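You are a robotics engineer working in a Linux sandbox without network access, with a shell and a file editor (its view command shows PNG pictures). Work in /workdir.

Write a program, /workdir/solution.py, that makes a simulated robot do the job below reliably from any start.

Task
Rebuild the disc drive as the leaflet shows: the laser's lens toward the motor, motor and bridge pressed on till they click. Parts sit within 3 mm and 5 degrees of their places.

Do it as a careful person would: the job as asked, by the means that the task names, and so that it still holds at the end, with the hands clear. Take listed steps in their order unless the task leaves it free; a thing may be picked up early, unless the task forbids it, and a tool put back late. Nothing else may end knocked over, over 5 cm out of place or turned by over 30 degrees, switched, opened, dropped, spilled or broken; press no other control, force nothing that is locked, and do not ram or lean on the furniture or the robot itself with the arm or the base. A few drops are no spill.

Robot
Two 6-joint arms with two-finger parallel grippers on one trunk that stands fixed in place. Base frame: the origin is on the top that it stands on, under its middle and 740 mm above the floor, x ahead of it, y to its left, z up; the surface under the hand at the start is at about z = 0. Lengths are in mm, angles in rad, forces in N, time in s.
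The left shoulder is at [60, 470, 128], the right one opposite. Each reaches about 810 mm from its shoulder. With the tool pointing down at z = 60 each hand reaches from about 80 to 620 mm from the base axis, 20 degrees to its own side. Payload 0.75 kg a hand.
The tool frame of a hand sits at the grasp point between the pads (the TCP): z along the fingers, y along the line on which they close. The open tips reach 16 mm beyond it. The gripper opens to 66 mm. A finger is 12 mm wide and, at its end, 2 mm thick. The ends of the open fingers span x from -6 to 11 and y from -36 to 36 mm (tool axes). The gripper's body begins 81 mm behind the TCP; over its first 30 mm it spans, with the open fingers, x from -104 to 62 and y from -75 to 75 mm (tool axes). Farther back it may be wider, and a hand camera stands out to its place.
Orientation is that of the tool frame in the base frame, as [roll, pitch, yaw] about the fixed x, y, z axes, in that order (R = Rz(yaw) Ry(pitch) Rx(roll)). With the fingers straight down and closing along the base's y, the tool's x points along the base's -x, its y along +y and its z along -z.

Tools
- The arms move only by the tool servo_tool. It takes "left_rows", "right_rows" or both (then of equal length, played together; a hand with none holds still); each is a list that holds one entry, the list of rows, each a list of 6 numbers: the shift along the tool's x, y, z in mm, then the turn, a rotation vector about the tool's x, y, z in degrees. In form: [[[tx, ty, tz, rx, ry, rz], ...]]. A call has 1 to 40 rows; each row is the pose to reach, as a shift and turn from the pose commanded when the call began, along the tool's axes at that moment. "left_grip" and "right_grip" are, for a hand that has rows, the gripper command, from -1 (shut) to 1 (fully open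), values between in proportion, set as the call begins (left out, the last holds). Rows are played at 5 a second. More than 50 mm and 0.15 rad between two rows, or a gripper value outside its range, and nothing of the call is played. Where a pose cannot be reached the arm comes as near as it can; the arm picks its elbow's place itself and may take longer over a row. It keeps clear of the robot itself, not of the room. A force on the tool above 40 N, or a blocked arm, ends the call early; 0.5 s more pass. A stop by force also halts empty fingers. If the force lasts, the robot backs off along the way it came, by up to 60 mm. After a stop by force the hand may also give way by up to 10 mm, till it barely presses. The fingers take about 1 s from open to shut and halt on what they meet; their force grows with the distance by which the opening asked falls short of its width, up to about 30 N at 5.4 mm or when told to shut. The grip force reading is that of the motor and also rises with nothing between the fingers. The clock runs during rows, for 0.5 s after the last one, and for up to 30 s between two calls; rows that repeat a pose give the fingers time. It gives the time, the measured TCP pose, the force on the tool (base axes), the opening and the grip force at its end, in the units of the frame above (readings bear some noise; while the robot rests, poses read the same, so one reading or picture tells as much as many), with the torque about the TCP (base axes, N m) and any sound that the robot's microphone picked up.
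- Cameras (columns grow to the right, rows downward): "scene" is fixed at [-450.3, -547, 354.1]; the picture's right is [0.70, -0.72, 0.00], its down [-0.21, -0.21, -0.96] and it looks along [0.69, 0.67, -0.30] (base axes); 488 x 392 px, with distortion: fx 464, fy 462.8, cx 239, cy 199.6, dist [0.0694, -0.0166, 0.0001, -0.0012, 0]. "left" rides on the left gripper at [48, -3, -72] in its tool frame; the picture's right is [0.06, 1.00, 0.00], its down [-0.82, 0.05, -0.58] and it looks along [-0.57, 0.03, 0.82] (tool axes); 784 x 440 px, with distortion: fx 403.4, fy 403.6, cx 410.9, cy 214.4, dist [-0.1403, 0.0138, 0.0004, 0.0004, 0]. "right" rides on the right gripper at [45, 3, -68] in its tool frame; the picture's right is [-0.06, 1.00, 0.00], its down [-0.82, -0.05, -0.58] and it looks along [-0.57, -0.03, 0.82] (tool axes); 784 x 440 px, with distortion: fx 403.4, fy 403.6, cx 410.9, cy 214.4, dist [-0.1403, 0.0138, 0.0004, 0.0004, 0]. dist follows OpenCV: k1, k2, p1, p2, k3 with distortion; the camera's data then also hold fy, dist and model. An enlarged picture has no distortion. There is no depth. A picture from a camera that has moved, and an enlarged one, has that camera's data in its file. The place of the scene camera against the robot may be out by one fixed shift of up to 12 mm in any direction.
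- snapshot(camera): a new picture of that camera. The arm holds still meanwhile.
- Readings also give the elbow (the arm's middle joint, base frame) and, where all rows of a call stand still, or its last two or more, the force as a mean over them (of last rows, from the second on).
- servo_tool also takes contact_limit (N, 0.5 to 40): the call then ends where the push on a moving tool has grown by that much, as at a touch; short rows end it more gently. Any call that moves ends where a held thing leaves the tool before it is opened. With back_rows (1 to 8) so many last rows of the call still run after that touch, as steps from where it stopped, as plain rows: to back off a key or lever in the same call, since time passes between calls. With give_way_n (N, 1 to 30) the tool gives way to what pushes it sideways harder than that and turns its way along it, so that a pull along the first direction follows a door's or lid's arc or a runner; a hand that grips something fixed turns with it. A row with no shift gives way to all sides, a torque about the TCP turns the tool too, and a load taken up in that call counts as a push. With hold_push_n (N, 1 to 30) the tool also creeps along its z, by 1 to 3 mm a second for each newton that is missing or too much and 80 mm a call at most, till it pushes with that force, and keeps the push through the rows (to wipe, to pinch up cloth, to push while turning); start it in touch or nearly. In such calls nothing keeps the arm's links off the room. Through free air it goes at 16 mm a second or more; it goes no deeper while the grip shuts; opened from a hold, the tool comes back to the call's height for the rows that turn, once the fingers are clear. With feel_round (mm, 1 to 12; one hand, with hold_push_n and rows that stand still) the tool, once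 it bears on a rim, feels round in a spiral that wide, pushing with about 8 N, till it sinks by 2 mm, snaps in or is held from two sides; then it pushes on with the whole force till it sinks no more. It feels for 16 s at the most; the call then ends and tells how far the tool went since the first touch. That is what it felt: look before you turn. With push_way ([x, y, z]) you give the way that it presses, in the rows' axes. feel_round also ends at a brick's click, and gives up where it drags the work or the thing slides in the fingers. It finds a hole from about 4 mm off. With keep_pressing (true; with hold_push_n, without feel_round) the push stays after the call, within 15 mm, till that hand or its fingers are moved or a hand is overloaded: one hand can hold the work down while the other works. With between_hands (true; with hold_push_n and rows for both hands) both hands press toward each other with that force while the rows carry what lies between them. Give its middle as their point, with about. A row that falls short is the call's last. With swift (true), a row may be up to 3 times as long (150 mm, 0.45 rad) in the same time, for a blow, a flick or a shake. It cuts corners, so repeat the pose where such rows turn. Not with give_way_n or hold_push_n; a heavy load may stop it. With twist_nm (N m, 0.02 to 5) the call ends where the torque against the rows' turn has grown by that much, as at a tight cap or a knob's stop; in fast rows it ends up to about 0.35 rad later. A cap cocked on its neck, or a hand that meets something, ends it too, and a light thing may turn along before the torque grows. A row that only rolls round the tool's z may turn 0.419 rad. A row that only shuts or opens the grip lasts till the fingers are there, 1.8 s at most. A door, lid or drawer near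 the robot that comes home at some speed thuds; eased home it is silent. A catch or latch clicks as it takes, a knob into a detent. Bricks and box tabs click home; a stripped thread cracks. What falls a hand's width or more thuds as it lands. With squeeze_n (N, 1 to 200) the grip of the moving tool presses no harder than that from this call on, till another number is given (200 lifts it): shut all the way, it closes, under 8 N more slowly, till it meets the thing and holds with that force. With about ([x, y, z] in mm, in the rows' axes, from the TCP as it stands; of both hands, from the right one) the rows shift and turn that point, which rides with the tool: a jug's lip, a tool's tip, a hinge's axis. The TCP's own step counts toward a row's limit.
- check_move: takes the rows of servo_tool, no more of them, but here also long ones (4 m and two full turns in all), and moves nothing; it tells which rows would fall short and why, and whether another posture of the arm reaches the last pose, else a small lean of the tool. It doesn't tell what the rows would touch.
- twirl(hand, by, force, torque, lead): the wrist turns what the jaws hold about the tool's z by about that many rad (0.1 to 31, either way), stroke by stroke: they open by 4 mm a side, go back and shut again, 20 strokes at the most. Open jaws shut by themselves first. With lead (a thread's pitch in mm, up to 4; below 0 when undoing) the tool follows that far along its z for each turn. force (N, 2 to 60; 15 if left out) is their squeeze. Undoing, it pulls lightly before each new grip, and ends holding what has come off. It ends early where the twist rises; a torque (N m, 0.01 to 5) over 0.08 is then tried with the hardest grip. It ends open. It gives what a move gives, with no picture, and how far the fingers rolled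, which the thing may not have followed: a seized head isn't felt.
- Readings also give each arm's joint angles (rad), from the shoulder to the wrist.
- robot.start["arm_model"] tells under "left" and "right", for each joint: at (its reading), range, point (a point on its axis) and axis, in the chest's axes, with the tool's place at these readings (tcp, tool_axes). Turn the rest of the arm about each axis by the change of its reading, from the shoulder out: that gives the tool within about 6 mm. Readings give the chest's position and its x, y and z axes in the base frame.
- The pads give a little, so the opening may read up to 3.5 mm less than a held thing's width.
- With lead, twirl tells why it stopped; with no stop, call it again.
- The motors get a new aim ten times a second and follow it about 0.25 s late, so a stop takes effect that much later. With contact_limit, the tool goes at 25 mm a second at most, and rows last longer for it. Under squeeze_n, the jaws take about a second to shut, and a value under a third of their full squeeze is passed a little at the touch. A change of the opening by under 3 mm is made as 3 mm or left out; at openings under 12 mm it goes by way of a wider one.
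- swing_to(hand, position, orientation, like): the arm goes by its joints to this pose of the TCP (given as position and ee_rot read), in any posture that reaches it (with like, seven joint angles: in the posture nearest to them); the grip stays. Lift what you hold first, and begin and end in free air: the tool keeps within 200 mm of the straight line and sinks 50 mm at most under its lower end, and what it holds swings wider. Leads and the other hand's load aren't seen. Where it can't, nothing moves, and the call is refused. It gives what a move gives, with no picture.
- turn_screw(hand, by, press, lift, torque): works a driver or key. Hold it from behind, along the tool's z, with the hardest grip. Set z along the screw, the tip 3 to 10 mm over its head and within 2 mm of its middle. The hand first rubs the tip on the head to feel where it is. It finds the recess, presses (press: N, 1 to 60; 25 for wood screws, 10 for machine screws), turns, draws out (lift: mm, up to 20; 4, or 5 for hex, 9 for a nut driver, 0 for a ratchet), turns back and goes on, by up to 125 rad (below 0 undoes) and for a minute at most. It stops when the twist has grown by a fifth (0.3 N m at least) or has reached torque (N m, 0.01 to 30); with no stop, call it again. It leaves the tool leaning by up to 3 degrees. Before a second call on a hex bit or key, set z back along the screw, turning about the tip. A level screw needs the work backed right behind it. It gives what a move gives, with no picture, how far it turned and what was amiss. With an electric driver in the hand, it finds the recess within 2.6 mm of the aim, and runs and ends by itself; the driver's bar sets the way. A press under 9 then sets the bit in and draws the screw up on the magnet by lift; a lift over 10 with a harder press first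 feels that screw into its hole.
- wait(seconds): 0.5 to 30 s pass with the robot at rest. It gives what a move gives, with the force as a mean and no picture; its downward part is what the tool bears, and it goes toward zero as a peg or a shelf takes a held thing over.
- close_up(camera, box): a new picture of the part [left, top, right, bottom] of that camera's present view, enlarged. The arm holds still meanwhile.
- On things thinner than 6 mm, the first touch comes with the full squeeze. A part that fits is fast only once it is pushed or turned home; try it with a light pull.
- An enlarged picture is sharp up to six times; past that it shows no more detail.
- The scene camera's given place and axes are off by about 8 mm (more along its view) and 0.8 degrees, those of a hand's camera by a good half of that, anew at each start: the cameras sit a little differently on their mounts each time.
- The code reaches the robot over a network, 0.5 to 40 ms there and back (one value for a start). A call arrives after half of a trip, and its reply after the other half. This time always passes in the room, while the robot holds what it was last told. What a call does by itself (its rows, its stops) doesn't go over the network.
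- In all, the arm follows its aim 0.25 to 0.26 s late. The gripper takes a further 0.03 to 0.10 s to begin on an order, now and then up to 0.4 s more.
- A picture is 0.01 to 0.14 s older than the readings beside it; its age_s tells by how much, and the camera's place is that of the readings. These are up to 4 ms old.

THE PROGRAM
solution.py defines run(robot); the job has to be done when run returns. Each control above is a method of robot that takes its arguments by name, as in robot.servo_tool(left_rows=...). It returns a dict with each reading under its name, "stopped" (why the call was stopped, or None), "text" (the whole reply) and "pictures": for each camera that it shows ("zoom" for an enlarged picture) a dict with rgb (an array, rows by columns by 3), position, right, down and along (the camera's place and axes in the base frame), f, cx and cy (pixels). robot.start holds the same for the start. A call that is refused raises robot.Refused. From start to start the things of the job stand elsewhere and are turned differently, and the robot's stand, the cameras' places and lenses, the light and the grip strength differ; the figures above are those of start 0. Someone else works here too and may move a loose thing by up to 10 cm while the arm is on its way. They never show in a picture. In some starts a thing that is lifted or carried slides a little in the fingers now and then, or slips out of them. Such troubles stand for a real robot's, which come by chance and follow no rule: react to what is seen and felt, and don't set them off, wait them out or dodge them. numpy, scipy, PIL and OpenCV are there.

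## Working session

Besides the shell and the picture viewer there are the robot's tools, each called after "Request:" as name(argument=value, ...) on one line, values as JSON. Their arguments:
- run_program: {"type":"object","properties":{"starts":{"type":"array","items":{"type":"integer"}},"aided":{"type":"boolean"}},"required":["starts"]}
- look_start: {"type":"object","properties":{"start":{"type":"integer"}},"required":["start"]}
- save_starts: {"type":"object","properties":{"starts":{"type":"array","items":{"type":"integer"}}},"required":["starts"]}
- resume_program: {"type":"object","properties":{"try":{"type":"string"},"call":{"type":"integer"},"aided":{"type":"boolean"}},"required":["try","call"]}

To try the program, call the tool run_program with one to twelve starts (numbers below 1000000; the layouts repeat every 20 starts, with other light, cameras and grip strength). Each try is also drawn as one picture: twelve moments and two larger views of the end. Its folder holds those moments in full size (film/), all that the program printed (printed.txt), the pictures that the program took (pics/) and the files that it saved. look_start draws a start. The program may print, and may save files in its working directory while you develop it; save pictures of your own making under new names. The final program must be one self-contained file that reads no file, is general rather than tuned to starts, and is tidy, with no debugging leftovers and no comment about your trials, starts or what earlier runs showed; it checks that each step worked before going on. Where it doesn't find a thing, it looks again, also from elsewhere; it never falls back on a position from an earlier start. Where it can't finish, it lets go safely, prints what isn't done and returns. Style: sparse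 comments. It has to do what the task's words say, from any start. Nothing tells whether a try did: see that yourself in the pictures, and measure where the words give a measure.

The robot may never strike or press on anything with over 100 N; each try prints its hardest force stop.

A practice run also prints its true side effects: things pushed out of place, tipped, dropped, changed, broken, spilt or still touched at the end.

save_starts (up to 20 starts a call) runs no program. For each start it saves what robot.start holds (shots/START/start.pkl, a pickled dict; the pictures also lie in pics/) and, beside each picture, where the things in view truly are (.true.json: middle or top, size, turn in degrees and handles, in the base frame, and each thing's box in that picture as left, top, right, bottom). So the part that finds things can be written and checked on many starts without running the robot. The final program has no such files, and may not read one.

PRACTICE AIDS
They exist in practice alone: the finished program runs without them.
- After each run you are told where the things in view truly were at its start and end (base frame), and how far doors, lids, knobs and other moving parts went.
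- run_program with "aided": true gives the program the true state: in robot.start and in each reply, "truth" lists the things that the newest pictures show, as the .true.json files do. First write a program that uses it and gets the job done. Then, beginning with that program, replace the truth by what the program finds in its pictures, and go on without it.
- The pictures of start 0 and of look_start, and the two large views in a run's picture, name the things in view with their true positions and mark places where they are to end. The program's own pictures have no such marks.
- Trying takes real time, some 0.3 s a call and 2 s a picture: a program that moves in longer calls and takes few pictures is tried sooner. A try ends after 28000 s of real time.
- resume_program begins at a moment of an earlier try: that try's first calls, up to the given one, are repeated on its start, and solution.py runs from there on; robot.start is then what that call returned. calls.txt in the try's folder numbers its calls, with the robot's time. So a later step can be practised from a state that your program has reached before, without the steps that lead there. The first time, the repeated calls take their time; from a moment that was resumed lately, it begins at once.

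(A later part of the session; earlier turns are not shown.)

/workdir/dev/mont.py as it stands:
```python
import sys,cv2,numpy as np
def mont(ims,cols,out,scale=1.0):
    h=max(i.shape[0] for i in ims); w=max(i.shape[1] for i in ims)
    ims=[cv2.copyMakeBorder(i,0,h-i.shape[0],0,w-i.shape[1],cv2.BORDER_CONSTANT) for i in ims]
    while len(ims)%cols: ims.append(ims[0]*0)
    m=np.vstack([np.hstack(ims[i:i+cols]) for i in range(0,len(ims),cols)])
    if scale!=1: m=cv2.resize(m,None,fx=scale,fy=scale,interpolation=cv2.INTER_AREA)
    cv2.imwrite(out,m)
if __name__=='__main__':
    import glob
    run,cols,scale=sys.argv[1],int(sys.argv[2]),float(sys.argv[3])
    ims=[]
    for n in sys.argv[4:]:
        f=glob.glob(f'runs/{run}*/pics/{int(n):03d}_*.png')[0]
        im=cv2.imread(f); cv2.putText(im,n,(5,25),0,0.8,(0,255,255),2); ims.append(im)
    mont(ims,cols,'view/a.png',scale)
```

```bash
cd /workdir && cat src/g_job.py
```

```text
from f_plan import *

# ---------------------------------------------------------------- the job

NUDGES = [(0, 0), (0, 0), (0, 0), (-1.3, 0), (0, -1.3), (1.3, 0), (0, 1.3)]
HARDEST_PRESS = 35.0


class Load:
    """A part in the fingers, at G in the tool frame."""

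    def __init__(self, thing, G, width):
        self.thing, self.kind, self.G, self.width = thing, thing.kind, G, width
        self.origin, self.score, self.attitude = thing.T, 0.65, G[:3, :3]


def misplacement(kind, T, goal):
    """How far a part is from its goal: sideways, upward (mm), and its turn (degrees)."""
    x = gap(T, goal)
    return np.hypot(*x[:2]), x[2], tilt(T) if kind.round else np.degrees(np.linalg.norm(x[3:]))


class Job:
    def __init__(self, robot):
        self.hands = [Hand(robot, side) for side in ("left", "right")]
        self.world = World()
        self.seats = leaflet_steps()
        self.hand, self.load = None, None
        self.survey = Survey(self.world, np.array([-40.0, -90.0]), 300)

    # ---- moving and looking

    def park(self, hand):
        x, y, z = PARKS[hand.side]
        T = pose(downward(np.degrees(np.arctan2(y - hand.shoulder[1], x - hand.shoulder[0]))), (x, y, z))
        if hand.sightings:
            hand.follow(Space(self.world, hand).way(hand.model(hand.joints(T), hand.x) @ inv(hand.mount), hand.opening))
        else:
            hand.glide([T])

    def use(self, hand):
        if self.hand not in (None, hand):
            self.park(self.hand)
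        self.hand = hand

    def travel(self, T, opening=None):
        hand, load = self.hand, self.load
        if opening and opening < hand.opening - 3:
            hand.grip(opening, 2)
        space = Space(self.world, hand, load and load.thing)
        path = space.way(T, hand.opening, load and box_planes(load.kind, load.G), 28.0 if load else 38.0)
        if load: inject(self, path)  #dev
        if not hand.follow(path):
            note("stopped", hand.stopped)  #dev
            self.check_load()
            hand.glide([raised(hand.read, 25)])
            raise Trouble("the arm was stopped on its way")
        self.check_load()
        if opening and opening > hand.opening + 3:
            hand.grip(opening, 2)

    def check_load(self):
        if self.load and self.hand.opening < self.load.width - 6.5:
            raise Dropped("the %s left the fingers" % self.load.kind.name)

    def look(self):
        load = self.load
        return self.hand.look(self.world.others(load and load.thing), load and (load.kind, load.G))

    def scan(self, T, inside=False):
        self.travel(T, 66)
        view = self.look()
        self.world.review(view)
        self.world.notice(view, inside)
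        self.survey.saw(view)

    def calibrate(self, hand):
        """Finds the chassis, then views it from other sides to learn how this arm's readings are off."""
        self.use(hand)
        inward = -60.0 if hand.side == "left" else 60.0
        for shift in ((0, 0), (60, 0), (-60, 0), (0, 60), (0, -60)):
            hand.glide([hand.reading(hand.viewpoint(np.array([*shift, 10.0]), downward(inward, 8), 330, 18))])
            view = self.look()
            if view.anchored:
                break
        else:
            raise Trouble("the chassis was not found")
        self.world.trim_leaflet(view)
        for turn, lean, distance in ((-55, 5, 260), (70, 8, 230)):
            target = np.array([0, -inward, 10])
            views = [hand.viewpoint(target, downward(inward + np.sign(inward) * k * turn, lean), distance) for k in (1, 0.6, 0.3)]
            space = Space(self.world, hand)
            for T in views:
                if np.isfinite(space.strain(T)) and space.clearance(T, 66) > 30:
                    self.scan(T)
                    break

    def search(self, wanted, views, inside=False, hands=None):
        """Looks at what has not been seen yet until wanted() holds."""
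        for _ in range(views):
            if wanted():
                break
            gain, hand, T = self.survey.next_view(hands or self.hands, self.hand)
            note("search", round(gain, 1), hand and hand.side, hand and T[:3, 3].round(), [k.name for k in self.world.missing()])  #dev
            if hand is None:
                break
            self.use(hand)
            try:
                self.scan(T, inside)
            except Trouble:
                hand.bar(T)

    def loose(self, kind):
        return [t for t in self.world.things if t.kind is kind and not t.seat]

    def lose(self, thing, spread):
        """The thing is somewhere round where it was."""
        if thing in self.world.things:
            self.world.things.remove(thing)
        self.survey = Survey(self.world, thing.middle(), spread)
        self.world.hints[thing.kind] = np.r_[thing.middle()[:2], 22]

    def find(self, kind):
        self.search(lambda: any(t.quality > 0.45 for t in self.loose(kind)), 12, inside=True)
        if not self.loose(kind):
            self.survey, self.world.duds = Survey(self.world, np.zeros(3), 250), []
            raise Gone("no %s was found" % kind.name)
        return min(self.loose(kind), key=lambda t: (t.quality < 0.5, t.failures, tilt(t.T) > 15, np.linalg.norm(t.middle())))

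    # ---- taking

    def plan(self, thing, seat, keep=None, stay=0.0):
        """A plan to the seat if there is a fair one, else to a free place on the board."""
        def cheapest(goals, leans, makeshift):
            return plan_carry(self.world, self.hands, thing, goals, self.hand, styles(thing.kind, leans, makeshift), keep, stay)
        plan = cheapest(seat_goals(seat), LEANS, False) if tilt(thing.T) < 55 else Plan(np.inf)
        if plan.cost > 15:
            leans = (0, 20, -20, 35, -35, 50, -50, 58, -58) + ((80, -80, 110, -110, 145, -145, 180) if tilt(thing.T) > 60 else ())
            other = cheapest(resting_goals(self.world, thing), leans, True)
            if other.cost + 8 < plan.cost:
                plan, seat = other, None
        if plan.hand is None:
            raise Trouble("the %s can't be reached" % thing.kind.name)
        plan.seat = seat
        note("plan", plan.hand.side, "cost %.1f" % plan.cost, "seat" if seat else "rest", "tool", plan.pick[:3, 3].round(), plan.pick[:3, 2].round(2), plan.pick[:3, 0].round(2))  #dev
        return plan

    def inspect(self, thing, reach):
        """A close look at a loose thing; False if it is not there."""
        view, world = self.look(), self.world
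        seen = world.recognise(view, thing.kind, thing.middle(), reach, thing)
        if seen.quality < 0.6:
            seen = better(seen, world.judge(view, thing.kind, thing.T, belief(4, 5), world.hiders(view, thing), thorough=True))
        seen = world.settled(view, seen, thing)
        note("inspect", thing.kind.name, describe(seen), "moved", (seen.middle() - thing.middle()).round(1))  #dev
        if seen.quality > 0.36 or (seen.edges > 0.66 and seen.colours > 0.08):
            thing.T, thing.quality = seen.T, max(seen.quality, 0.51)
            world.review(view, thing)
            return True
        world.duds.append((thing.kind, thing.middle()))
        self.lose(thing, 110)
        world.notice(view)
        self.survey.saw(view)
        return False

    def approach(self, thing, seat):
        """Brings a hand over the thing, with a plan that rests on a close look."""
        plan = self.plan(thing, seat)
        for k in range(8):
            self.use(plan.hand)
            over = backed(plan.pick, 45)
            try:
                self.travel(over, open_for(plan.width))
            except NoWay:
                self.hand.bar(plan.pick, 0.2)
                plan = self.plan(thing, seat)
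                continue
            if not self.inspect(thing, 35 if thing.kind.large else 20):
                raise Gone("the %s is not where it was seen" % thing.kind.name)
            width, plan = plan.width, self.plan(thing, seat, plan.pick, 2.0 + k * k)
            x = gap(backed(plan.pick, 45), over)
            if plan.hand is self.hand and plan.width == width and np.linalg.norm(x[:3]) < 14 and np.linalg.norm(x[3:]) < 0.15:
                if self.hand.allows([self.hand.posture(plan.pick)]):
                    return plan
                self.hand.bar(plan.pick)
                plan = self.plan(thing, seat)
        raise Trouble("the %s could not be approached" % thing.kind.name)

    def take(self, thing, plan):
        hand, kind = self.hand, thing.kind
        hand.glide([hand.reading(backed(plan.pick, d)) for d in (28, 16)], 10.0)
        hand.glide([hand.reading(plan.pick)], 4.0, learn=False, contact_limit=14)
        for corrections in range(3):
            miss = gap(hand.tool(), plan.pick)[:3]
            note("take miss", miss.round(1), hand.stopped, hand.force)  #dev
            if corrections == 2 or hand.stopped or (miss[2] < 1.5 and np.hypot(*miss[:2]) < 1.5):
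                break
            hand.carry_on(np.r_[-miss, 0, 0, 0], 4.0)
        if hand.force[2] > 9:
            hand.bear(-1.0, TIP)
        if miss[2] < 4:
            G = inv(hand.tool()) @ plan.held
            hand.grip(0, 8, squeeze_n=kind.squeeze)
            note("gripped", hand.opening, hand.grip_force)  #dev
            if plan.width - 6 < hand.opening < plan.width + 3:
                G[1, 3] -= apply(G, kind.shape.centre)[1]
                self.load = Load(thing, G, plan.width)
                hand.glide([hand.reading(raised(hand.tool(), 14))], 6.0)
                return self.check_load()
            hand.grip(open_for(plan.width), squeeze_n=200)
        hand.glide([backed(hand.read, 30)], 10.0)
        raise Trouble("the fingers missed the %s" % kind.name)

    # ---- putting

    def sight_load(self, view):
        """Finds the part in the fingers, where it may have slid or swung, and gives its pose on the bench."""
        hand, load, kind = self.hand, self.load, self.load.kind
        shape, to_camera = kind.shape, inv(hand.mount)
        prior = turned(belief([2.5, 0.7, 2.5], [1.5, 4, 6 if kind.round else 1.5]), to_camera)
        depths = (0,) if kind.round else kind.depths
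        fit = fittest(locate(view.picture, shape, G, prior, 16, (), 2, depths) for G in kind.phases(to_camera @ load.G))
        if fit.score < load.score - 0.1:
            swings = [pose(about_y(np.radians(a)), TIP + [0, 0, sunk]) @ pose(p=-TIP) for sunk in (0, 5) for a in (
                range(-24, 25, 6) if kind.large else range(-96, 97, 12))]
            other = fittest(locate(view.picture, shape, to_camera @ swing @ load.G, prior / 2, 30, (), 1) for swing in swings)
            other = fittest(locate(view.picture, shape, G, prior, 6, (), 1, depths) for G in kind.phases(other.T))
            fit = other if other.merit > fit.merit + 0.05 else fit
        if fit.score > 0.35:
            # A slight tilt is hard to see, so the part is taken to have kept its attitude if that fits about as well.
            R = to_camera[:3, :3] @ load.attitude
            kept = pose(onto(fit.T[:3, 2], R[:, 2]) @ fit.T[:3, :3] if kind.round else R, fit.T[:3, 3])
            kept = refine(view.picture, shape, fit.T, kept, belief(2.5, 0.8), (), (3, 1.8))
            if kept.score > fit.score - 0.03:
                fit = kept
            else:
                load.attitude = (hand.mount @ fit.T)[:3, :3]
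        note("in hand", load.kind.name, "score %.2f m %.2f n %d" % (fit.score, fit.merit, fit.count), "change", (gap(hand.mount @ fit.T, load.G) * [1, 1, 1, 57, 57, 57]).round(1), "open", hand.opening, view.anchored)  #dev
        NOTES.append(("hand", len(LOG) - 1, load.kind.name, fit.T, view.camera, fit.score, hand.mount, hand.opening))  #dev
        if fit.score > 0.35:
            load.G = hand.mount @ fit.T
        load.score = max(fit.score, 0.5)
        return hand.tool() @ load.G

    def sight_seat(self, view, seat):
        """Where the seat is in this view: the part that carries it has some play."""
        if seat.base:
            base, guess = seat.base, view.back @ seat.base.T
            hiders = self.world.hiders(view, base.part) + [(self.load.kind.shape, inv(self.hand.mount) @ self.load.G, 1.0)]
            fit = refine(view.picture, base.kind.shape, guess, guess, turned(belief([0.8, 0.8, 0.4], 0.4), view.back), hiders, (7, 4, 2.5, 1.8))
            note("base", round(fit.score, 2), fit.count, (gap(view.camera @ fit.T, base.T) * [1, 1, 1, 57, 57, 57]).round(1))  #dev
            if fit.score > 0.5 and fit.count > 50:
                return view.camera @ fit.T @ inv(base.T) @ seat.T
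        return seat.T

    def aim(self, goal, height):
        """The tool pose that holds the load so high over the goal; a round part keeps its turn and a slight tilt."""
        load = self.load
        if load.kind.round:
            M = self.hand.tool() @ load.G
            righting = unit(np.cross(M[:3, 2], UP)) * np.radians(max(tilt(M) - 1.5, 0))
            goal = pose(rot(righting) @ M[:3, :3], goal[:3, 3])
        return raised(goal, height) @ inv(load.G)

    def line_up(self, seat, height, nudge, tightness):
        """Brings the load straight over its seat; tightness is what the plan took the pose at the seat to cost."""
        hand, kind = self.hand, seat.kind
        space, blind, bumps = Space(self.world, hand, self.load.thing), 0, 0
        for k in range(6):
            view = self.look()
            blind = 0 if view.anchored else blind + 1
            if blind == 3 or bumps == 2:
                raise Trouble("the %s could not be lined up" % kind.name)
            M = self.sight_load(view)
            goal = pose(p=(*nudge, 0)) @ self.sight_seat(view, seat)
            aside, up, turn = misplacement(kind, M, goal)
            note("line up", (M[:3, 3] - goal[:3, 3]).round(1), "turn %.1f" % turn)  #dev
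            if tilt(M) > 30 or space.cost(self.aim(goal, 0), loosened(self.load.width), 4, 45) > tightness + 15:
                raise Trouble("the %s has shifted in the fingers" % kind.name)
            slack = 1 + 0.2 * k
            if aside < 0.7 * slack and abs(up - height) < 3 and turn < (0.6 if kind.large else 3.0) * slack and k and not blind:
                break
            if not hand.land(hand.reading(self.aim(goal, height))):
                note("bump", hand.stopped, hand.force)  #dev
                bumps += 1
                hand.glide([raised(hand.read, 8)], 5.0)
            self.check_load()

    def lower(self, seat, height):
        """Goes straight down with the load; True if it has then sunk into its seat about so far."""
        hand = self.hand
        drop = (hand.tool() @ self.load.G)[2, 3] - seat.T[2, 3] - height
        if drop > 0:
            hand.carry_on(gap(hand.reading(raised(hand.tool(), -drop)), hand.read), 2.5, contact_limit=18)
        elif height > 0:
            return True
        self.check_load()
        M = self.sight_load(self.look())
        aside, up, turn = misplacement(seat.kind, M, seat.T)
        note("lowered to", height, (M[:3, 3] - seat.T[:3, 3]).round(1), "turn %.1f" % turn, "force", hand.force, hand.stopped and hand.stopped[:20])  #dev
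        return aside < 2.8 and up < max(height + 4, 3.5 if seat.clicks else 0)

    def clicked(self):
        return bool(self.hand.sounds) and self.hand.sounds[-1] != "pop"

    def press(self):
        """Presses down harder and harder until it clicks."""
        hand = self.hand
        middle, top, force = self.load.G[:3, 3], hand.tool()[2, 3], 3.0
        while not self.clicked() and hand.force[2] < HARDEST_PRESS and force < 60 and hand.tool()[2, 3] > top - 7 and not hand.stopped:
            force += np.clip((HARDEST_PRESS - hand.force[2]) / 3, 2, 4)
            hand.bear(force, middle)
            note("press", round(force), round(hand.tool()[2, 3] - top, 1), hand.force, hand.stopped)  #dev
        return self.clicked()

    def insert(self, seat, tightness):
        hand, unclicked = self.hand, 0
        hand.sounds = []
        for k, nudge in enumerate(NUDGES):
            self.line_up(seat, seat.depth + 3.5, nudge, tightness)
            if k:
                hand.feel(min(seat.kind.squeeze, 7), 2.5)
                self.check_load()
            if (seat.depth < 10 or self.lower(seat, seat.depth - 8)) and self.lower(seat, -1.5):
                hand.stopped = None
                if not seat.clicks or self.press():
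                    return
                unclicked += 1
            hand.glide([hand.reading(raised(hand.tool(), seat.T[2, 3] + seat.depth + 8 - (hand.tool() @ self.load.G)[2, 3]))], 5.0)
            self.check_load()
            if unclicked == 2:
                raise Trouble("the %s would not click" % seat.kind.name)
        raise Trouble("the %s would not go in" % seat.kind.name)

    def release(self):
        hand, load = self.hand, self.load
        hand.bear(0.0, TIP)
        load.thing.T, space = hand.tool() @ load.G, Space(self.world, hand, load.thing)
        hand.grip(max(open_for(load.width), loosened(load.width), key=lambda w: min(space.clearance(hand.tool(), w), 3)), 4, squeeze_n=200)
        self.load = None
        clear = raised(hand.tool(), 24)
        hand.glide([hand.reading(clear), hand.reading(backed(clear, 20))], np.array([8.0, 14.0]))

    def put_down(self, goal):
        """Sets the load down on a free place."""
        hand, load = self.hand, self.load
        cloud = load.kind.shape.cloud
        floor = apply(goal, cloud)[:, 2].min()
        self.travel(raised(goal, 16) @ inv(load.G))
        lowest = apply(self.sight_load(self.look()), cloud)[:, 2].min()
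        hand.glide([hand.reading(raised(hand.tool(), floor + 0.5 - lowest))], 4.0, learn=False, contact_limit=14)
        self.release()
        self.inspect(load.thing, 25)

    def sits(self, view, seat, thing):
        seen = self.world.judge(view, seat.kind, seat.T, belief([2, 2, 1.5], [1.5, 1.5, 4]), self.world.hiders(view, thing), thorough=True)
        aside, up, turn = misplacement(seat.kind, seen.T, seat.T)
        note("verify", seat.kind.name, describe(seen), "off", (seen.T[:3, 3] - seat.T[:3, 3]).round(1))  #dev
        NOTES.append(("seat", len(LOG) - 1, seat.kind.name, view.back @ seen.T, view.camera, seen.quality, self.hand.mount, self.hand.opening))  #dev
        return seen.edges > 0.5 and seen.colours > 0.05 and aside < 2.5 and up < 2.5 and turn < 5

    def fit(self, seat):
        thing = self.find(seat.kind)
        thing.failures += 1
        plan = self.approach(thing, seat)
        self.take(thing, plan)
        if not plan.seat:
            thing.failures -= 1
            return self.put_down(plan.goal)
        place = plan.goal @ inv(self.load.G)
        self.travel(raised(place, seat.depth + 12))
        self.insert(seat, min(Space(self.world, self.hand, thing).cost(place, loosened(plan.width), 4, 45), 30))
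        self.release()
        if not self.sits(self.look(), seat, thing) or (seat.clicks and not self.clicked()):
            self.inspect(thing, 20)
            raise Trouble("the %s does not sit right" % seat.kind.name)
        thing.T, thing.seat, seat.part = seat.T, seat, thing

    def rid(self):
        """Sets the load down where it came from or on another free place."""
        hand, load = self.hand, self.load
        space, grip = Space(self.world, hand, load.thing), inv(load.G)
        goals = resting_goals(self.world, load.thing)(grip)
        if not in_chassis(load.origin[:3, 3]) and tilt(hand.tool() @ load.G) < 30 and tilt(load.origin) < 3:
            goals.append((-2.0, load.origin))
        costs = np.array([extra + space.cost(goal @ grip, loosened(load.width), 4, 45) for extra, goal in goals])
        for k in np.argsort(costs)[:4]:
            try:
                if self.load and np.isfinite(costs[k]):
                    self.put_down(goals[k][1])
            except Dropped:
                return
            except Trouble as trouble:
                print("trouble:", trouble)

    def recover(self, trouble):
        """Leaves the hand empty and in free air."""
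        print("trouble:", trouble)
        hand, load = self.hand, self.load
        if not isinstance(trouble, Gone):
            hand.faults += 1
        if load and not isinstance(trouble, Dropped):
            self.rid()
        if self.load:
            load.thing.T = hand.tool() @ load.G
            self.load = None
            self.lose(load.thing, 130)
            hand.grip(loosened(load.width), 3, squeeze_n=200)
            hand.glide([raised(hand.read, 30)], 10.0)

    def prepare(self):
        left, right = self.hands
        self.park(right)
        self.calibrate(left)
        self.search(lambda: not {DECK, BRIDGE, CLAMP} & set(self.world.missing(0.42)), 2, hands=[left])
        self.calibrate(right)
        self.search(lambda: not self.world.missing(0.42), 7)
        for t in self.world.things: note("known", t.kind.name, describe(t))  #dev

    def notice_pops(self):
        """A pop tells that the part last pressed on has come off again."""
        pressed = [seat for seat in self.seats if seat.clicks and seat.part]
        for hand in self.hands:
            if pressed and hand.sounds[-1:] == ["pop"]:
                pressed[-1].part.seat, pressed[-1].part = None, None
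            hand.sounds = []

    def assemble(self):
        tries = {seat: 0 for seat in self.seats}
        while True:
            seat = next((seat for seat in self.seats if not seat.part), None)
            if seat is None or tries[seat] == 10:
                return
            if not tries[seat]: checkpoint(self, seat)  #dev
            if sum(tries.values()) - sum(t > 0 for t in tries.values()) > 12: return  #dev
            for hand in self.hands:
                hand.faults *= tries[seat] > 0
            tries[seat] += 1
            try:
                self.fit(seat)
            except Trouble as trouble:
                self.recover(trouble)
            self.notice_pops()

    def finish(self):
        """Takes the hand clear and tells what is not done."""
        try:
            self.use(None)
        except Trouble:
            self.hand.glide([raised(self.hand.read, 40)])
        undone = [seat.kind.name for seat in self.seats if not seat.part]
        print("not fitted: " + ", ".join(undone) if undone else "the drive is rebuilt")


def run(robot):
    job = Job(robot)
    if RESUME: job = restored(robot)  #dev
    try:
        if RESUME: job.prepare = lambda: None  #dev
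        job.prepare()
        job.assemble()
    except Trouble as trouble:
        print("trouble:", trouble)
    job.finish()
```

```bash
cd /workdir && cat dev/p.sh && dev/p.sh 018_start118 1700 2100 170 | tail -150
```

```text
#!/bin/sh
# p.sh RUN from to : the notes of a run between two calls
d=$(ls -d /workdir/runs/$1* | head -1); f=$d/notes.txt; [ -f $f ] || f=$d/printed.txt
grep -v " bench \| spot \| fingers " $f | awk -v a=${2:-0} -v b=${3:-9999} '{ if ($1+0>0) n=$1+0; if (n>=a && n<=b) print }' | sed 's/  */ /g; s/\[ /[/g' | cut -c1-${4:-150}
1862 line up [1.4 0.1 20.1] turn 1.9
1866 in hand small gear score 0.71 m 0.70 n 118 change [-0. -0. 0. 0.1 -0. -0. ] open 12.0 True
1866 line up [0. -0.6 19.3] turn 1.2
1867 felt nd): it sank and bears again, or is held from two sides; the comm [0.3 1.4 0.4]
1869 in hand small gear score 0.74 m 0.64 n 119 change [0.5 0. -0.7 0.1 2.4 0.4] open 12.0 True
1869 lowered to -1.5 [-0.4 -0.2 0.7] turn 3.2 force [-2. 0. 4.3] None
1873 verify small gear [-15.2 -45.8 10.5] yaw 12.0 tilt 0.3 q 0.05 (e 1.00 m 1.00 c 0.10 s 0.12) off [0.3 0.2 -0.8]
1873 ===== large gear t 560.3
1873 plan right cost 3.7 seat tool [42. -205. 33.] [0.01 0.01 -1. ] [-0.75 -0.66 -0.01]
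1878 inspect large gear [39.8 -206. 10.2] yaw 10.4 tilt 0.2 q 0.75 (e 0.89 m 0.90 c 0.72 s 1.00) moved [-0.7 0.6 2.3]
1878 plan right cost 2.8 seat tool [42. -204. 35.] [0. -0. -1.] [-0.76 -0.65 -0. ]
1881 take miss [0.1 0.2 0.7] None [0.6 1.3 2.8]
1882 gripped 12.8 33.3
1887 in hand large gear score 0.86 m 0.85 n 150 change [-0.7 -0. -0.3 0.1 0.2 -2.5] open 12.2 True
1887 line up [2.3 -0.3 25.2] turn 0.1
1889 in hand large gear score 0.86 m 0.86 n 150 change [-0. 0. -0. 0. -0.1 -0.1] open 12.2 True
1889 line up [-0.1 0.2 18.4] turn 0.4
1891 in hand large gear score 0.94 m 0.94 n 149 change [0. -0. -0. 0. -0. -0.1] open 12.2 True
1891 lowered to 6 [-1. -0.3 6.8] turn 0.3 force [0.9 1.1 2.3] None
1893 in hand large gear score 0.92 m 0.92 n 148 change [-0.1 -0. 0. 0. -0.5 -0.4] open 12.2 True
1893 lowered to -1.5 [-0.7 0.4 0.5] turn 0.2 force [0.7 -1.5 12.5] None
1897 verify large gear [-46.5 -45.6 11.5] yaw 2.6 tilt 0.7 q 0.41 (e 0.84 m 0.85 c 0.24 s 1.00) off [-0.5 0.4 0.2]
1897 ===== deck t 592.7
1897 plan left cost 2.8 seat tool [-45. 230. 33.] [-0.17 0. -0.99] [-0.99 -0. 0.17]
1903 inspect deck [-50.1 229.1 17.3] yaw -0.0 tilt 0.7 q 0.64 (e 0.88 m 0.85 c 0.53 s 0.78) moved [0.3 -1.3 1.1]
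1903 plan left cost 2.0 seat tool [-45. 229. 34.] [-0.18 0.01 -0.98] [-0.98 -0. 0.18]
1906 take miss [-0.4 0. -0.5] None [1.1 -1.2 2.9]
1907 gripped 55.5 33.0
1912 in hand deck score 0.86 m 0.86 n 545 change [0.2 -0. -0.3 -0.1 -0.1 0.1] open 55.5 True
1912 line up [-1.8 0.7 18.8] turn 0.1
1915 in hand deck score 0.86 m 0.86 n 545 change [-0. -0. 0. -0. -0. -0.] open 55.5 True
1915 line up [0.4 -0.1 13.2] turn 0.1
1917 in hand deck score 0.83 m 0.84 n 545 change [0. 0. 0. 0. 0.1 0. ] open 55.5 True
1917 lowered to -1.5 [0.6 -0.4 -0. ] turn 0.3 force [0.3 -0.6 8.9] None
1921 verify deck [0.5 21.5 23.2] yaw -0.1 tilt 0.2 q 0.67 (e 0.94 m 0.93 c 0.28 s 0.78) off [0.5 -0.5 0. ]
1921 ===== motor t 627.7
1921 plan right cost 4.3 seat tool [-113. -143. 32.] [0. 0. -1.] [-0.24 -0.97 -0. ]
1927 inspect motor [-111.7 -140.8 7.9] yaw -1.8 tilt 0.6 q 0.59 (e 0.67 m 0.66 c 0.77 s 0.99) moved [1.9 5.5 1.1]
1927 plan right cost 3.9 seat tool [-111. -138. 33.] [-0. -0.01 -1. ] [-0.29 -0.96 0.01]
1930 take miss [0.1 0.7 0.1] None [0.3 1. 1.9]
1931 gripped 25.2 33.1
1936 in hand motor score 0.69 m 0.69 n 143 change [-1.4 -0.2 0.3 0.7 0. -0.1] open 25.2 True
1936 base 0.62 515 [0.5 -0.5 -0.1 -0.2 -0.1 -0.1]
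1936 line up [-2.3 2.4 16.2] turn 0.5
1940 in hand motor score 0.55 m 0.54 n 141 change [0.1 0.1 -0.4 -0.2 -0.1 -0.3] open 25.2 True
1940 base 0.61 539 [0.5 -0.5 -0.2 -0.2 -0.1 -0.2]
1940 line up [-0.6 0.2 9.7] turn 0.3
1942 in hand motor score 0.62 m 0.62 n 144 change [0.2 0.1 -0.2 -0.5 0.6 -0. ] open 25.2 True
1942 lowered to -1.5 [0.2 1.2 1.6] turn 0.8 force [1.8 5.7 12.1] None
1943 press 7 0.2 [0.8 -0.7 11.3] None
1944 press 11 0.2 [1. 0. 16.3] None
1945 press 15 -0.1 [0.8 4.6 21.7] None
1946 heard snap
1946 press 19 -1.7 [3.2 5.3 22.8] None
1950 verify motor [-20. 22.8 26.6] yaw -0.1 tilt 0.4 q 0.35 (e 0.65 m 0.66 c 0.29 s 0.80) off [0. 0.8 -0.3]
1950 ===== laser block t 669.8
1950 plan right cost 3.6 seat tool [34. -274. 32.] [0. -0. -1.] [-0.88 0.47 -0. ]
1955 inspect laser block [31. -271.1 8.5] yaw -27.1 tilt 0.2 q 0.83 (e 0.94 m 0.94 c 0.78 s 1.00) moved [-0.1 1.6 1.3]
1955 plan right cost 3.8 seat tool [33. -272. 33.] [0. 0. -1.] [-0.89 0.46 -0. ]
1958 take miss [0.5 -1. -0.2] None [1.9 0.6 3.9]
1959 gripped 30.8 32.7
1964 in hand laser block score 0.91 m 0.88 n 262 change [0.7 -0. -0.4 0.2 -0.3 0. ] open 30.8 True
1964 base 0.89 208 [-0. 0.2 -0.1 0.1 0.2 -0.5]
1964 line up [-3.4 -2.2 12.8] turn 1.0
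1968 in hand laser block score 0.93 m 0.91 n 263 change [-0.3 -0. 0.3 0.1 -0.4 0. ] open 30.8 True
1968 base 0.91 220 [-0.3 -0.3 0. 0.2 -0.2 -0.3]
1968 line up [1.9 1. 9.4] turn 0.6
1972 in hand laser block score 0.95 m 0.94 n 263 change [-0. 0. 0. -0. 0. -0.] open 30.8 True
1972 base 0.9 223 [-0.5 -0.4 -0. 0.1 -0.3 -0.2]
1972 line up [0.2 0.3 8.7] turn 0.2
1974 in hand laser block score 0.92 m 0.89 n 262 change [0.4 0. -0.5 -0.1 0.7 -0. ] open 30.8 True
1974 lowered to -1.5 [-1. -0.4 0.3] turn 1.1 force [-0.9 -2.2 5.7] None
1978 verify laser block [25.6 21.1 26.9] yaw -0.5 tilt 5.2 q 0.65 (e 0.93 m 0.87 c 0.48 s 0.96) off [0.5 -0.9 -0. ]
1979 inspect laser block [24.1 21. 28.1] yaw -0.5 tilt 1.3 q 0.61 (e 0.87 m 0.82 c 0.49 s 0.96) moved [-0.3 -0.3 0.7]
trouble: the laser block does not sit right
1979 plan left cost 7.5 seat tool [24. 18. 53.] [0.02 0. -1. ] [0.01 1. 0. ]
1985 inspect laser block [24.2 21.7 26.8] yaw -0.9 tilt 0.2 q 0.59 (e 0.88 m 0.86 c 0.46 s 0.97) moved [0.3 0.8 -1.3]
1985 plan left cost 7.6 seat tool [24. 19. 52.] [-0. 0. -1.] [0.02 1. 0. ]
1988 take miss [1. -1.3 -2.1] None [1.9 -2.3 2.7]
1989 take miss [0.5 0.3 -3.8] None [1.4 -4.1 1. ]
1990 gripped 20.8 33.1
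1994 in hand laser block score 0.78 m 0.74 n 204 change [-0.6 -0.2 0.6 0.6 -0.1 -0.6] open 20.8 True
1994 base 0.63 544 [-1. 0.4 0. 0.4 -0.4 -0.2]
1994 line up [-0.1 0.1 16.9] turn 1.3
1998 in hand laser block score 0.78 m 0.74 n 205 change [-0. 0.1 -0.1 -0.2 -0.6 -0.3] open 20.8 True
1998 base 0.61 526 [-1. 0.4 0. 0.4 -0.3 -0.1]
1998 line up [-0.1 -0.4 8.2] turn 1.0
2000 in hand laser block score 0.80 m 0.77 n 204 change [0.8 0.1 -0.7 -0.4 1.5 0.3] open 20.8 True
2000 lowered to -1.5 [-1.2 1.4 0.9] turn 1.6 force [1. -2. 7.] None
2004 verify laser block [24.8 23. 28.1] yaw -0.2 tilt 2.3 q 0.60 (e 0.89 m 0.85 c 0.46 s 0.96) off [-0.3 1. 1.1]
2004 ===== bridge t 744.1
2004 plan left cost 0.5 seat tool [86. 220. 31.] [0.01 0. -1. ] [-0. 1. 0.]
2008 inspect bridge [84.8 222.1 16.6] yaw -0.0 tilt 0.4 q 0.59 (e 0.83 m 0.83 c 0.44 s 0.69) moved [-1.6 -0.4 2.3]
2008 plan left cost 0.5 seat tool [85. 219. 34.] [0.01 -0. -1. ] [0. 1. -0.]
2011 take miss [-0.7 -1.7 0.1] None [1.1 -0.9 2.3]
2012 take miss [-1.4 -0.1 -1.4] None [0.6 -1.4 1.9]
2013 gripped 39.0 32.8
2019 in hand bridge score 0.80 m 0.81 n 477 change [-0.3 -0. 2.3 -0.3 0.4 0.2] open 39.0 True
2019 line up [0.4 -0.8 18.9] turn 1.1
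2021 in hand bridge score 0.83 m 0.83 n 477 change [0. -0. -0. 0. -0. -0.] open 39.0 True
2021 line up [-0.7 0.7 13.7] turn 0.4
2023 in hand bridge score 0.83 m 0.84 n 477 change [-0. 0. 0. -0. -0. 0.] open 39.0 True
2023 line up [-0.4 0.4 13.3] turn 0.5
2025 in hand bridge score 0.84 m 0.84 n 478 change [0. 0. -0. -0.1 0.1 0. ] open 39.0 True
2025 lowered to -1.5 [0.3 -0.7 0.8] turn 0.3 force [1.8 -5. 11.1] None
2026 press 7 -0.1 [-1. 3.3 9.5] None
2027 press 11 -0.2 [0.7 -1.8 16.5] None
2028 press 15 -0.1 [-0.2 2.5 17.6] None
2029 heard snap
2029 press 19 -1.0 [0.7 -2.2 22.3] None
2033 verify bridge [-20.2 -0.2 49.6] yaw 0.3 tilt 0.1 q 0.58 (e 0.82 m 0.83 c 0.43 s 0.66) off [-0.2 -0.2 -0.4]
2033 ===== disc clamp t 782.1
2033 plan left cost 2.0 seat tool [23. 299. 35.] [0. 0.01 -1. ] [-0.74 0.67 0. ]
2037 inspect disc clamp [18.7 297.1 8.2] yaw -0.1 tilt 0.2 q 0.69 (e 0.80 m 0.81 c 0.76 s 1.00) moved [-2. -4.4 2.5]
2037 plan left cost 2.6 seat tool [21. 295. 38.] [0. 0. -1.] [-0.71 0.71 -0. ]
2040 take miss [0.5 0.2 -1.1] None [0.1 -0.4 3. ]
2041 gripped 16.5 33.0
2047 in hand disc clamp score 0.78 m 0.81 n 179 change [0.2 0. 3.1 0. -0.3 -0.1] open 16.2 True
2047 base 0.55 632 [0.3 1.2 -0.5 -1.2 -0.6 0.1]
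2047 line up [-0.4 -2.3 16.8] turn 1.1
2051 in hand disc clamp score 0.80 m 0.82 n 179 change [-0. -0. 0. 0. -0. -0.] open 16.2 True
2051 base 0.52 627 [0. 0.7 -0.8 -1. -0.6 -0. ]
2051 line up [0.3 -1.3 13.1] turn 1.4
2054 in hand disc clamp score 0.81 m 0.83 n 178 change [-0.1 0. 0. -0. -0.1 -0.1] open 16.2 True
2054 base 0.43 636 [-0.2 0.8 -0.8 -1. 0.1 -0.3]
2054 line up [-0.1 1.2 8.8] turn 1.6
2056 bump stopped in row 5 (left hand): the held thing left the tool; the commanded pose is now the measured one [-1.3 2.2 -0.1]
trouble: the disc clamp left the fingers
2059 search 81.3 left [-27. 88. 211.] ['disc clamp']
2063 plan left cost 2.1 seat tool [-20. 22. 86.] [0. -0.01 -1. ] [-0.41 0.91 -0.01]
2067 inspect disc clamp [-21.3 23.6 55.9] yaw -1.0 tilt 0.8 q 0.67 (e 0.83 m 0.82 c 0.65 s 1.00) moved [-0. -0.7 -0.2]
2067 plan left cost 2.8 seat tool [-20. 22. 85.] [0. -0.01 -1. ] [-0.48 0.87 -0.01]
2070 take miss [-0.1 -0.2 1.3] None [0. 0. 3.3]
2071 gripped 0.0 25.6
2073 plan right cost 3.1 seat tool [-21. 27. 85.] [0. -0.01 -1. ] [-0.28 -0.96 0.01]
2079 inspect disc clamp [-20.5 21. 55.6] yaw -12.4 tilt 0.9 q 0.69 (e 0.84 m 0.80 c 0.68 s 1.00) moved [0.8 -3. -0.2]
2079 plan right cost 2.8 seat tool [-20. 23. 85.] [0.01 0.01 -1. ] [-0.22 -0.98 -0.02]
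2082 take miss [-0.7 0.4 -0.9] None [1.3 1.5 2.5]
2083 gripped 16.0 33.4
2087 in hand disc clamp score 0.71 m 0.74 n 180 change [-2.2 -0.1 6. 0.2 0.9 -2.3] open 16.0 True
2087 base 0.67 628 [-0.4 -0.1 -0.4 0.2 -0.7 0.3]
2087 line up [2.5 1. 12.4] turn 1.2
2089 in hand disc clamp score 0.72 m 0.75 n 180 change [-0.1 -0. -0. 0. -0.3 -0. ] open 16.0 True
2089 base 0.62 689 [-0.4 -0.2 -0.3 0.3 -0.8 0.3]
2089 line up [-0.2 0.3 10.9] turn 0.8
2091 in hand disc clamp score 0.77 m 0.79 n 181 change [-0.3 0. 0.1 -0.1 -0.9 -0.1] open 16.0 True
2091 lowered to -1.5 [-0.5 0.4 -0.5] turn 0.5 force [1.1 3.9 9.8] None
2095 verify disc clamp [-20.2 22.3 44.6] yaw 5.4 tilt 0.7 q 0.48 (e 0.85 m 0.83 c 0.79 s 0.51) off [-0.2 0.3 -4.4]
the drive is rebuilt
calls 2098 pics 111 real 2481 cpu 175 began 86524
```

```bash
cd /workdir && cat dev/cm.py | head -40; ls runs/018_start118 | head; ls runs/018_start118/pics | tail -14; sed -n '2050,2075p' runs/018_start118/calls.txt | cut -c1-200
```

```text
"""cm.py RUN cols scale [x0,y0,x1,y1] calls... : pictures by call number"""
import sys; sys.path.insert(0,'/workdir/dev')
from data import *
from mont import mont
run,cols,scale=sys.argv[1],int(sys.argv[2]),float(sys.argv[3]); a=sys.argv[4:]
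box=list(map(int,a.pop(0).split(','))) if ',' in a[0] else [0,0,784,440]
log,P=load(run); C={p['call']:p for p in P.values()}; ims=[]
for n in a:
    im=cv2.imread(C[int(n)]['file'])[box[1]:box[3],box[0]:box[2]]
    im=cv2.resize((255*(im/255.)**0.8).astype(np.uint8),None,fx=scale,fy=scale,interpolation=cv2.INTER_CUBIC if scale>1 else cv2.INTER_AREA)
    cv2.putText(im,n,(5,20),0,0.6,(0,255,255),2); ims.append(im)
mont(ims,cols,'/workdir/view/a.png')
calls.txt
film
film.png
log.pkl
notes.pkl
notes.txt
pics
printed.txt
solution.py
state_131.bin
271_right.json
271_right.png
313_right.json
313_right.png
493_right.json
493_right.png
644_right.json
644_right.png
737_right.json
737_right.png
825_right.json
825_right.png
914_right.json
914_right.png
2050 807.9 s servo_tool
2051 807.9 s snapshot
2052 810.1 s servo_tool
2053 811.8 s servo_tool
2054 811.8 s snapshot
2055 813.9 s servo_tool
2056 815.9 s servo_tool
2057 817.4 s servo_tool
2058 818.9 s servo_tool
2059 820.9 s servo_tool
2060 821.0 s check_move
2061 823.8 s servo_tool
2062 825.1 s servo_tool
2063 825.1 s snapshot
2064 828.8 s servo_tool
2065 828.9 s check_move
2066 830.8 s servo_tool
2067 830.8 s snapshot
2068 832.6 s check_move
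2069 834.5 s servo_tool
2070 836.4 s servo_tool
2071 838.9 s servo_tool
2072 841.1 s servo_tool
2073 843.0 s servo_tool
2074 845.1 s check_move
2075 848.4 s servo_tool
```

```bash
cd /workdir && python3 dev/cm.py 018_start118 2 1.0 2054 2063 2067 2079 2087 2095
```

```text
(no output)
```

View /workdir/view/a.png

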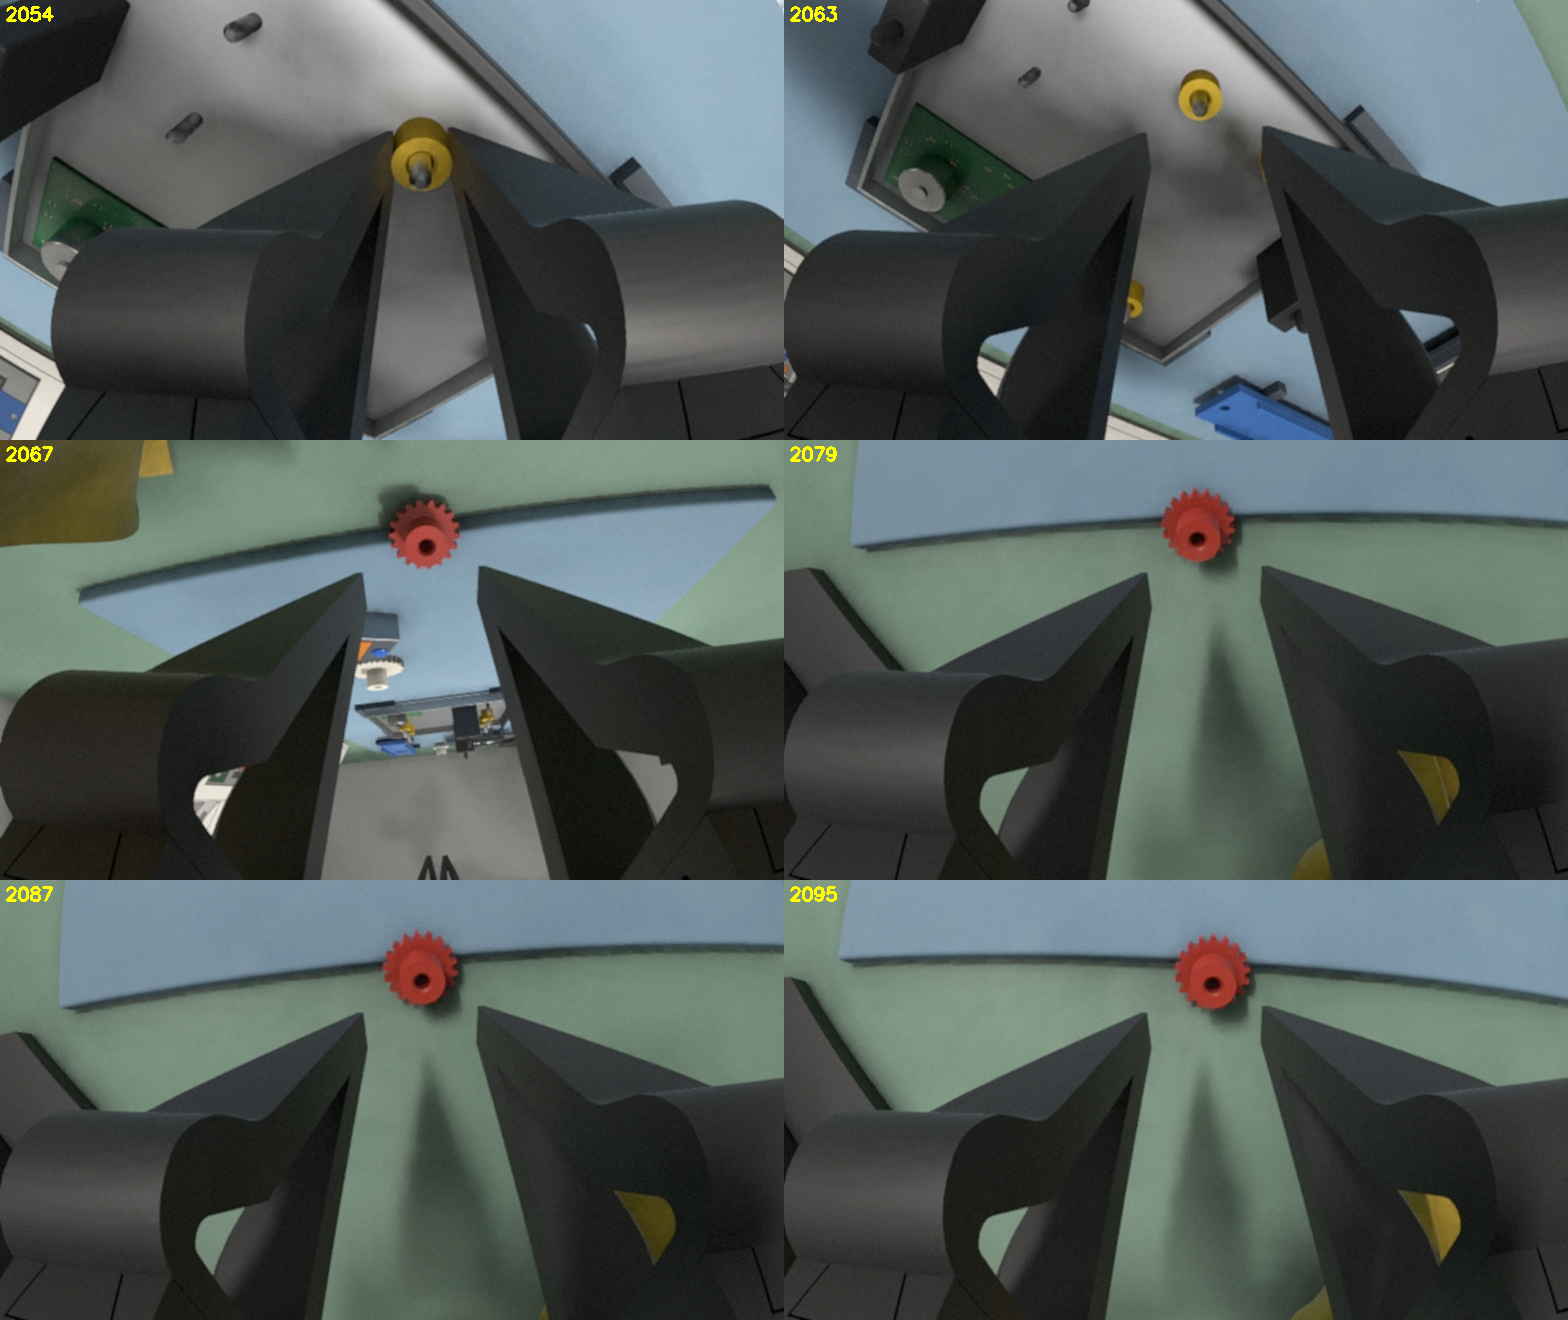

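```bash
cd /workdir && cat dev/data.py; ls runs/018_start118/pics | grep png | sort -n | tr '\n' ' ' | cut -c1-1500
```

```text
import pickle,glob,json,cv2,numpy as np,os
from scipy.spatial.transform import Rotation as Rot
def load(run):
    d=glob.glob(f'/workdir/runs/{run}*')[0]
    log=pickle.load(open(d+'/log.pkl','rb'))
    files=sorted(glob.glob(d+'/pics/*.png'))
    files=[f for f in files if not os.path.basename(f).startswith('000_')]
    out={}; last=log[0][2]; k=0; cam=None
    for i,(name,kw,r) in enumerate(log):
        if 'left_position' in r: last=r
        if name in('snapshot','close_up'):
            f=files[k]; k+=1
            p=dict(list(r['pictures'].values())[0]); p['file']=f; p['hand']=kw['camera']; p['read']=last; p['call']=i; p['zoom']=name=='close_up'
            out[int(os.path.basename(f).split('_')[0])]=p
    return log,out
def rgb(p):
    if 'rgb' not in p: p['rgb']=cv2.imread(p['file'])[:,:,::-1].copy()
    return p['rgb']
def Tof(p):
    T=np.eye(4); T[:3,:3]=Rot.from_matrix(np.array([p['right'],p['down'],p['along']]).T).as_matrix(); T[:3,3]=p['position']; return T
def Kof(p):
    return np.array([[p['f'],0,p['cx']],[0,p.get('fy',p['f']),p['cy']],[0,0,1.]]),np.array(p.get('dist',np.zeros(5)),float)
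def rectify(p,T,z,x0,x1,y0,y1,s):
    K,D=Kof(p)
    xs=np.arange(x1,x0,-1/s); ys=np.arange(y1,y0,-1/s)
    X,Y=np.meshgrid(xs,ys,indexing='ij')
    P=np.stack([X,Y,np.full_like(X,z)],-1).reshape(-1,3)
    Pc=(P-T[:3,3])@T[:3,:3]
    uv=cv2.projectPoints(Pc,np.zeros(3),np.zeros(3),K,D)[0].reshape(*X.shape,2).astype(np.float32)
    im=cv2.remap(rgb(p)[:,:,::-1],uv[...,0],uv[...,1],cv2.INTER_CUBIC)
    for x in range(int(np.ceil(x0/10))*10,int(x1)+1,10):
        v=int((x1-x)*s); cv2.line(im,(0,v),(12,v),(0,255,255),1); cv2.putText(im,str(x),(14,v+4),0,0.35,(0,0,255),1)
        for y in range(int(np.ceil(y0/10))*10,int(y1)+1,10): cv2.circle(im,(int((y1-y)*s),v),1,(0,0,255),-1)
    for y in range(int(np.ceil(y0/10))*10,int(y1)+1,10):
        u=int((y1-y)*s); cv2.line(im,(u,0),(u,12),(0,255,255),1); cv2.putText(im,str(y),(u-10,24),0,0.35,(0,0,255),1)
    return im
def pnp(p,P,uv):
    K,D=Kof(p); T0=np.linalg.inv(Tof(p))
    ok,r,t=cv2.solvePnP(np.array(P,float),np.array(uv,float),K,D,flags=cv2.SOLVEPNP_SQPNP)
    ok,r,t=cv2.solvePnP(np.array(P,float),np.array(uv,float),K,D,r,t,True)
    T=np.eye(4); T[:3,:3]=cv2.Rodrigues(r)[0]; T[:3,3]=t[:,0]
    e=cv2.projectPoints(np.array(P,float),r,t,K,D)[0][:,0]-uv
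    return np.linalg.inv(T),e
000_left.png 000_right.png 000_scene.png 004_left.png 008_left.png 014_left.png 018_left.png 022_left.png 028_right.png 032_right.png 037_right.png 041_right.png 046_right.png 051_right.png 064_right.png 066_right.png 071_right.png 076_right.png 079_right.png 081_right.png 084_right.png 088_right.png 092_right.png 096_right.png 118_right.png 140_right.png 143_right.png 145_right.png 147_right.png 150_right.png 154_right.png 158_right.png 168_right.png 171_right.png 173_right.png 175_right.png 180_right.png 193_right.png 217_right.png 238_right.png 243_right.png 247_right.png 258_right.png 262_right.png 264_right.png 266_right.png 271_right.png 313_right.png 493_right.png 644_right.png 737_right.png 825_right.png 914_right.png 1001_right.png 1081_right.png 1256_right.png 1432_right.png 1616_right.png 1773_right.png 1875_right.png 1880_right.png 1886_left.png 1896_left.png 1900_left.png 1902_left.png 1904_left.png 1908_left.png 1912_left.png 1916_left.png 1921_right.png 1930_right.png 1933_right.png 1935_right.png 1937_right.png 1941_right.png 1947_left.png 1957_left.png 1960_left.png 1962_left.png 1966_left.png 1972_right.png 1982_right.png 1986_right.png 1988_right.png 1996_right.png 2001_right.png 2011_right.png 2015_right.png 2019_right.png 2021_right.png 2025_right.png 2026_right.png 2033_left.png 2042_left.png 2046_left.png 2048_left.png 2052_left.png 2056_left.png 2068_left.png 2070_left.png 2072_left.png 2074_left.png 2082_left.png 2086_left.png 2097_left.png 2101_left.
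```

```bash
cd /workdir && sed -i "s#files=sorted(glob.glob(d+'/pics/\*.png'))#files=sorted(glob.glob(d+'/pics/*.png'),key=lambda f:int(os.path.basename(f).split('_')[0]))#" dev/data.py && python3 dev/cm.py 018_start118 2 1.0 2054 2063 2067 2079 2087 2095
```

```text
(no output)
```

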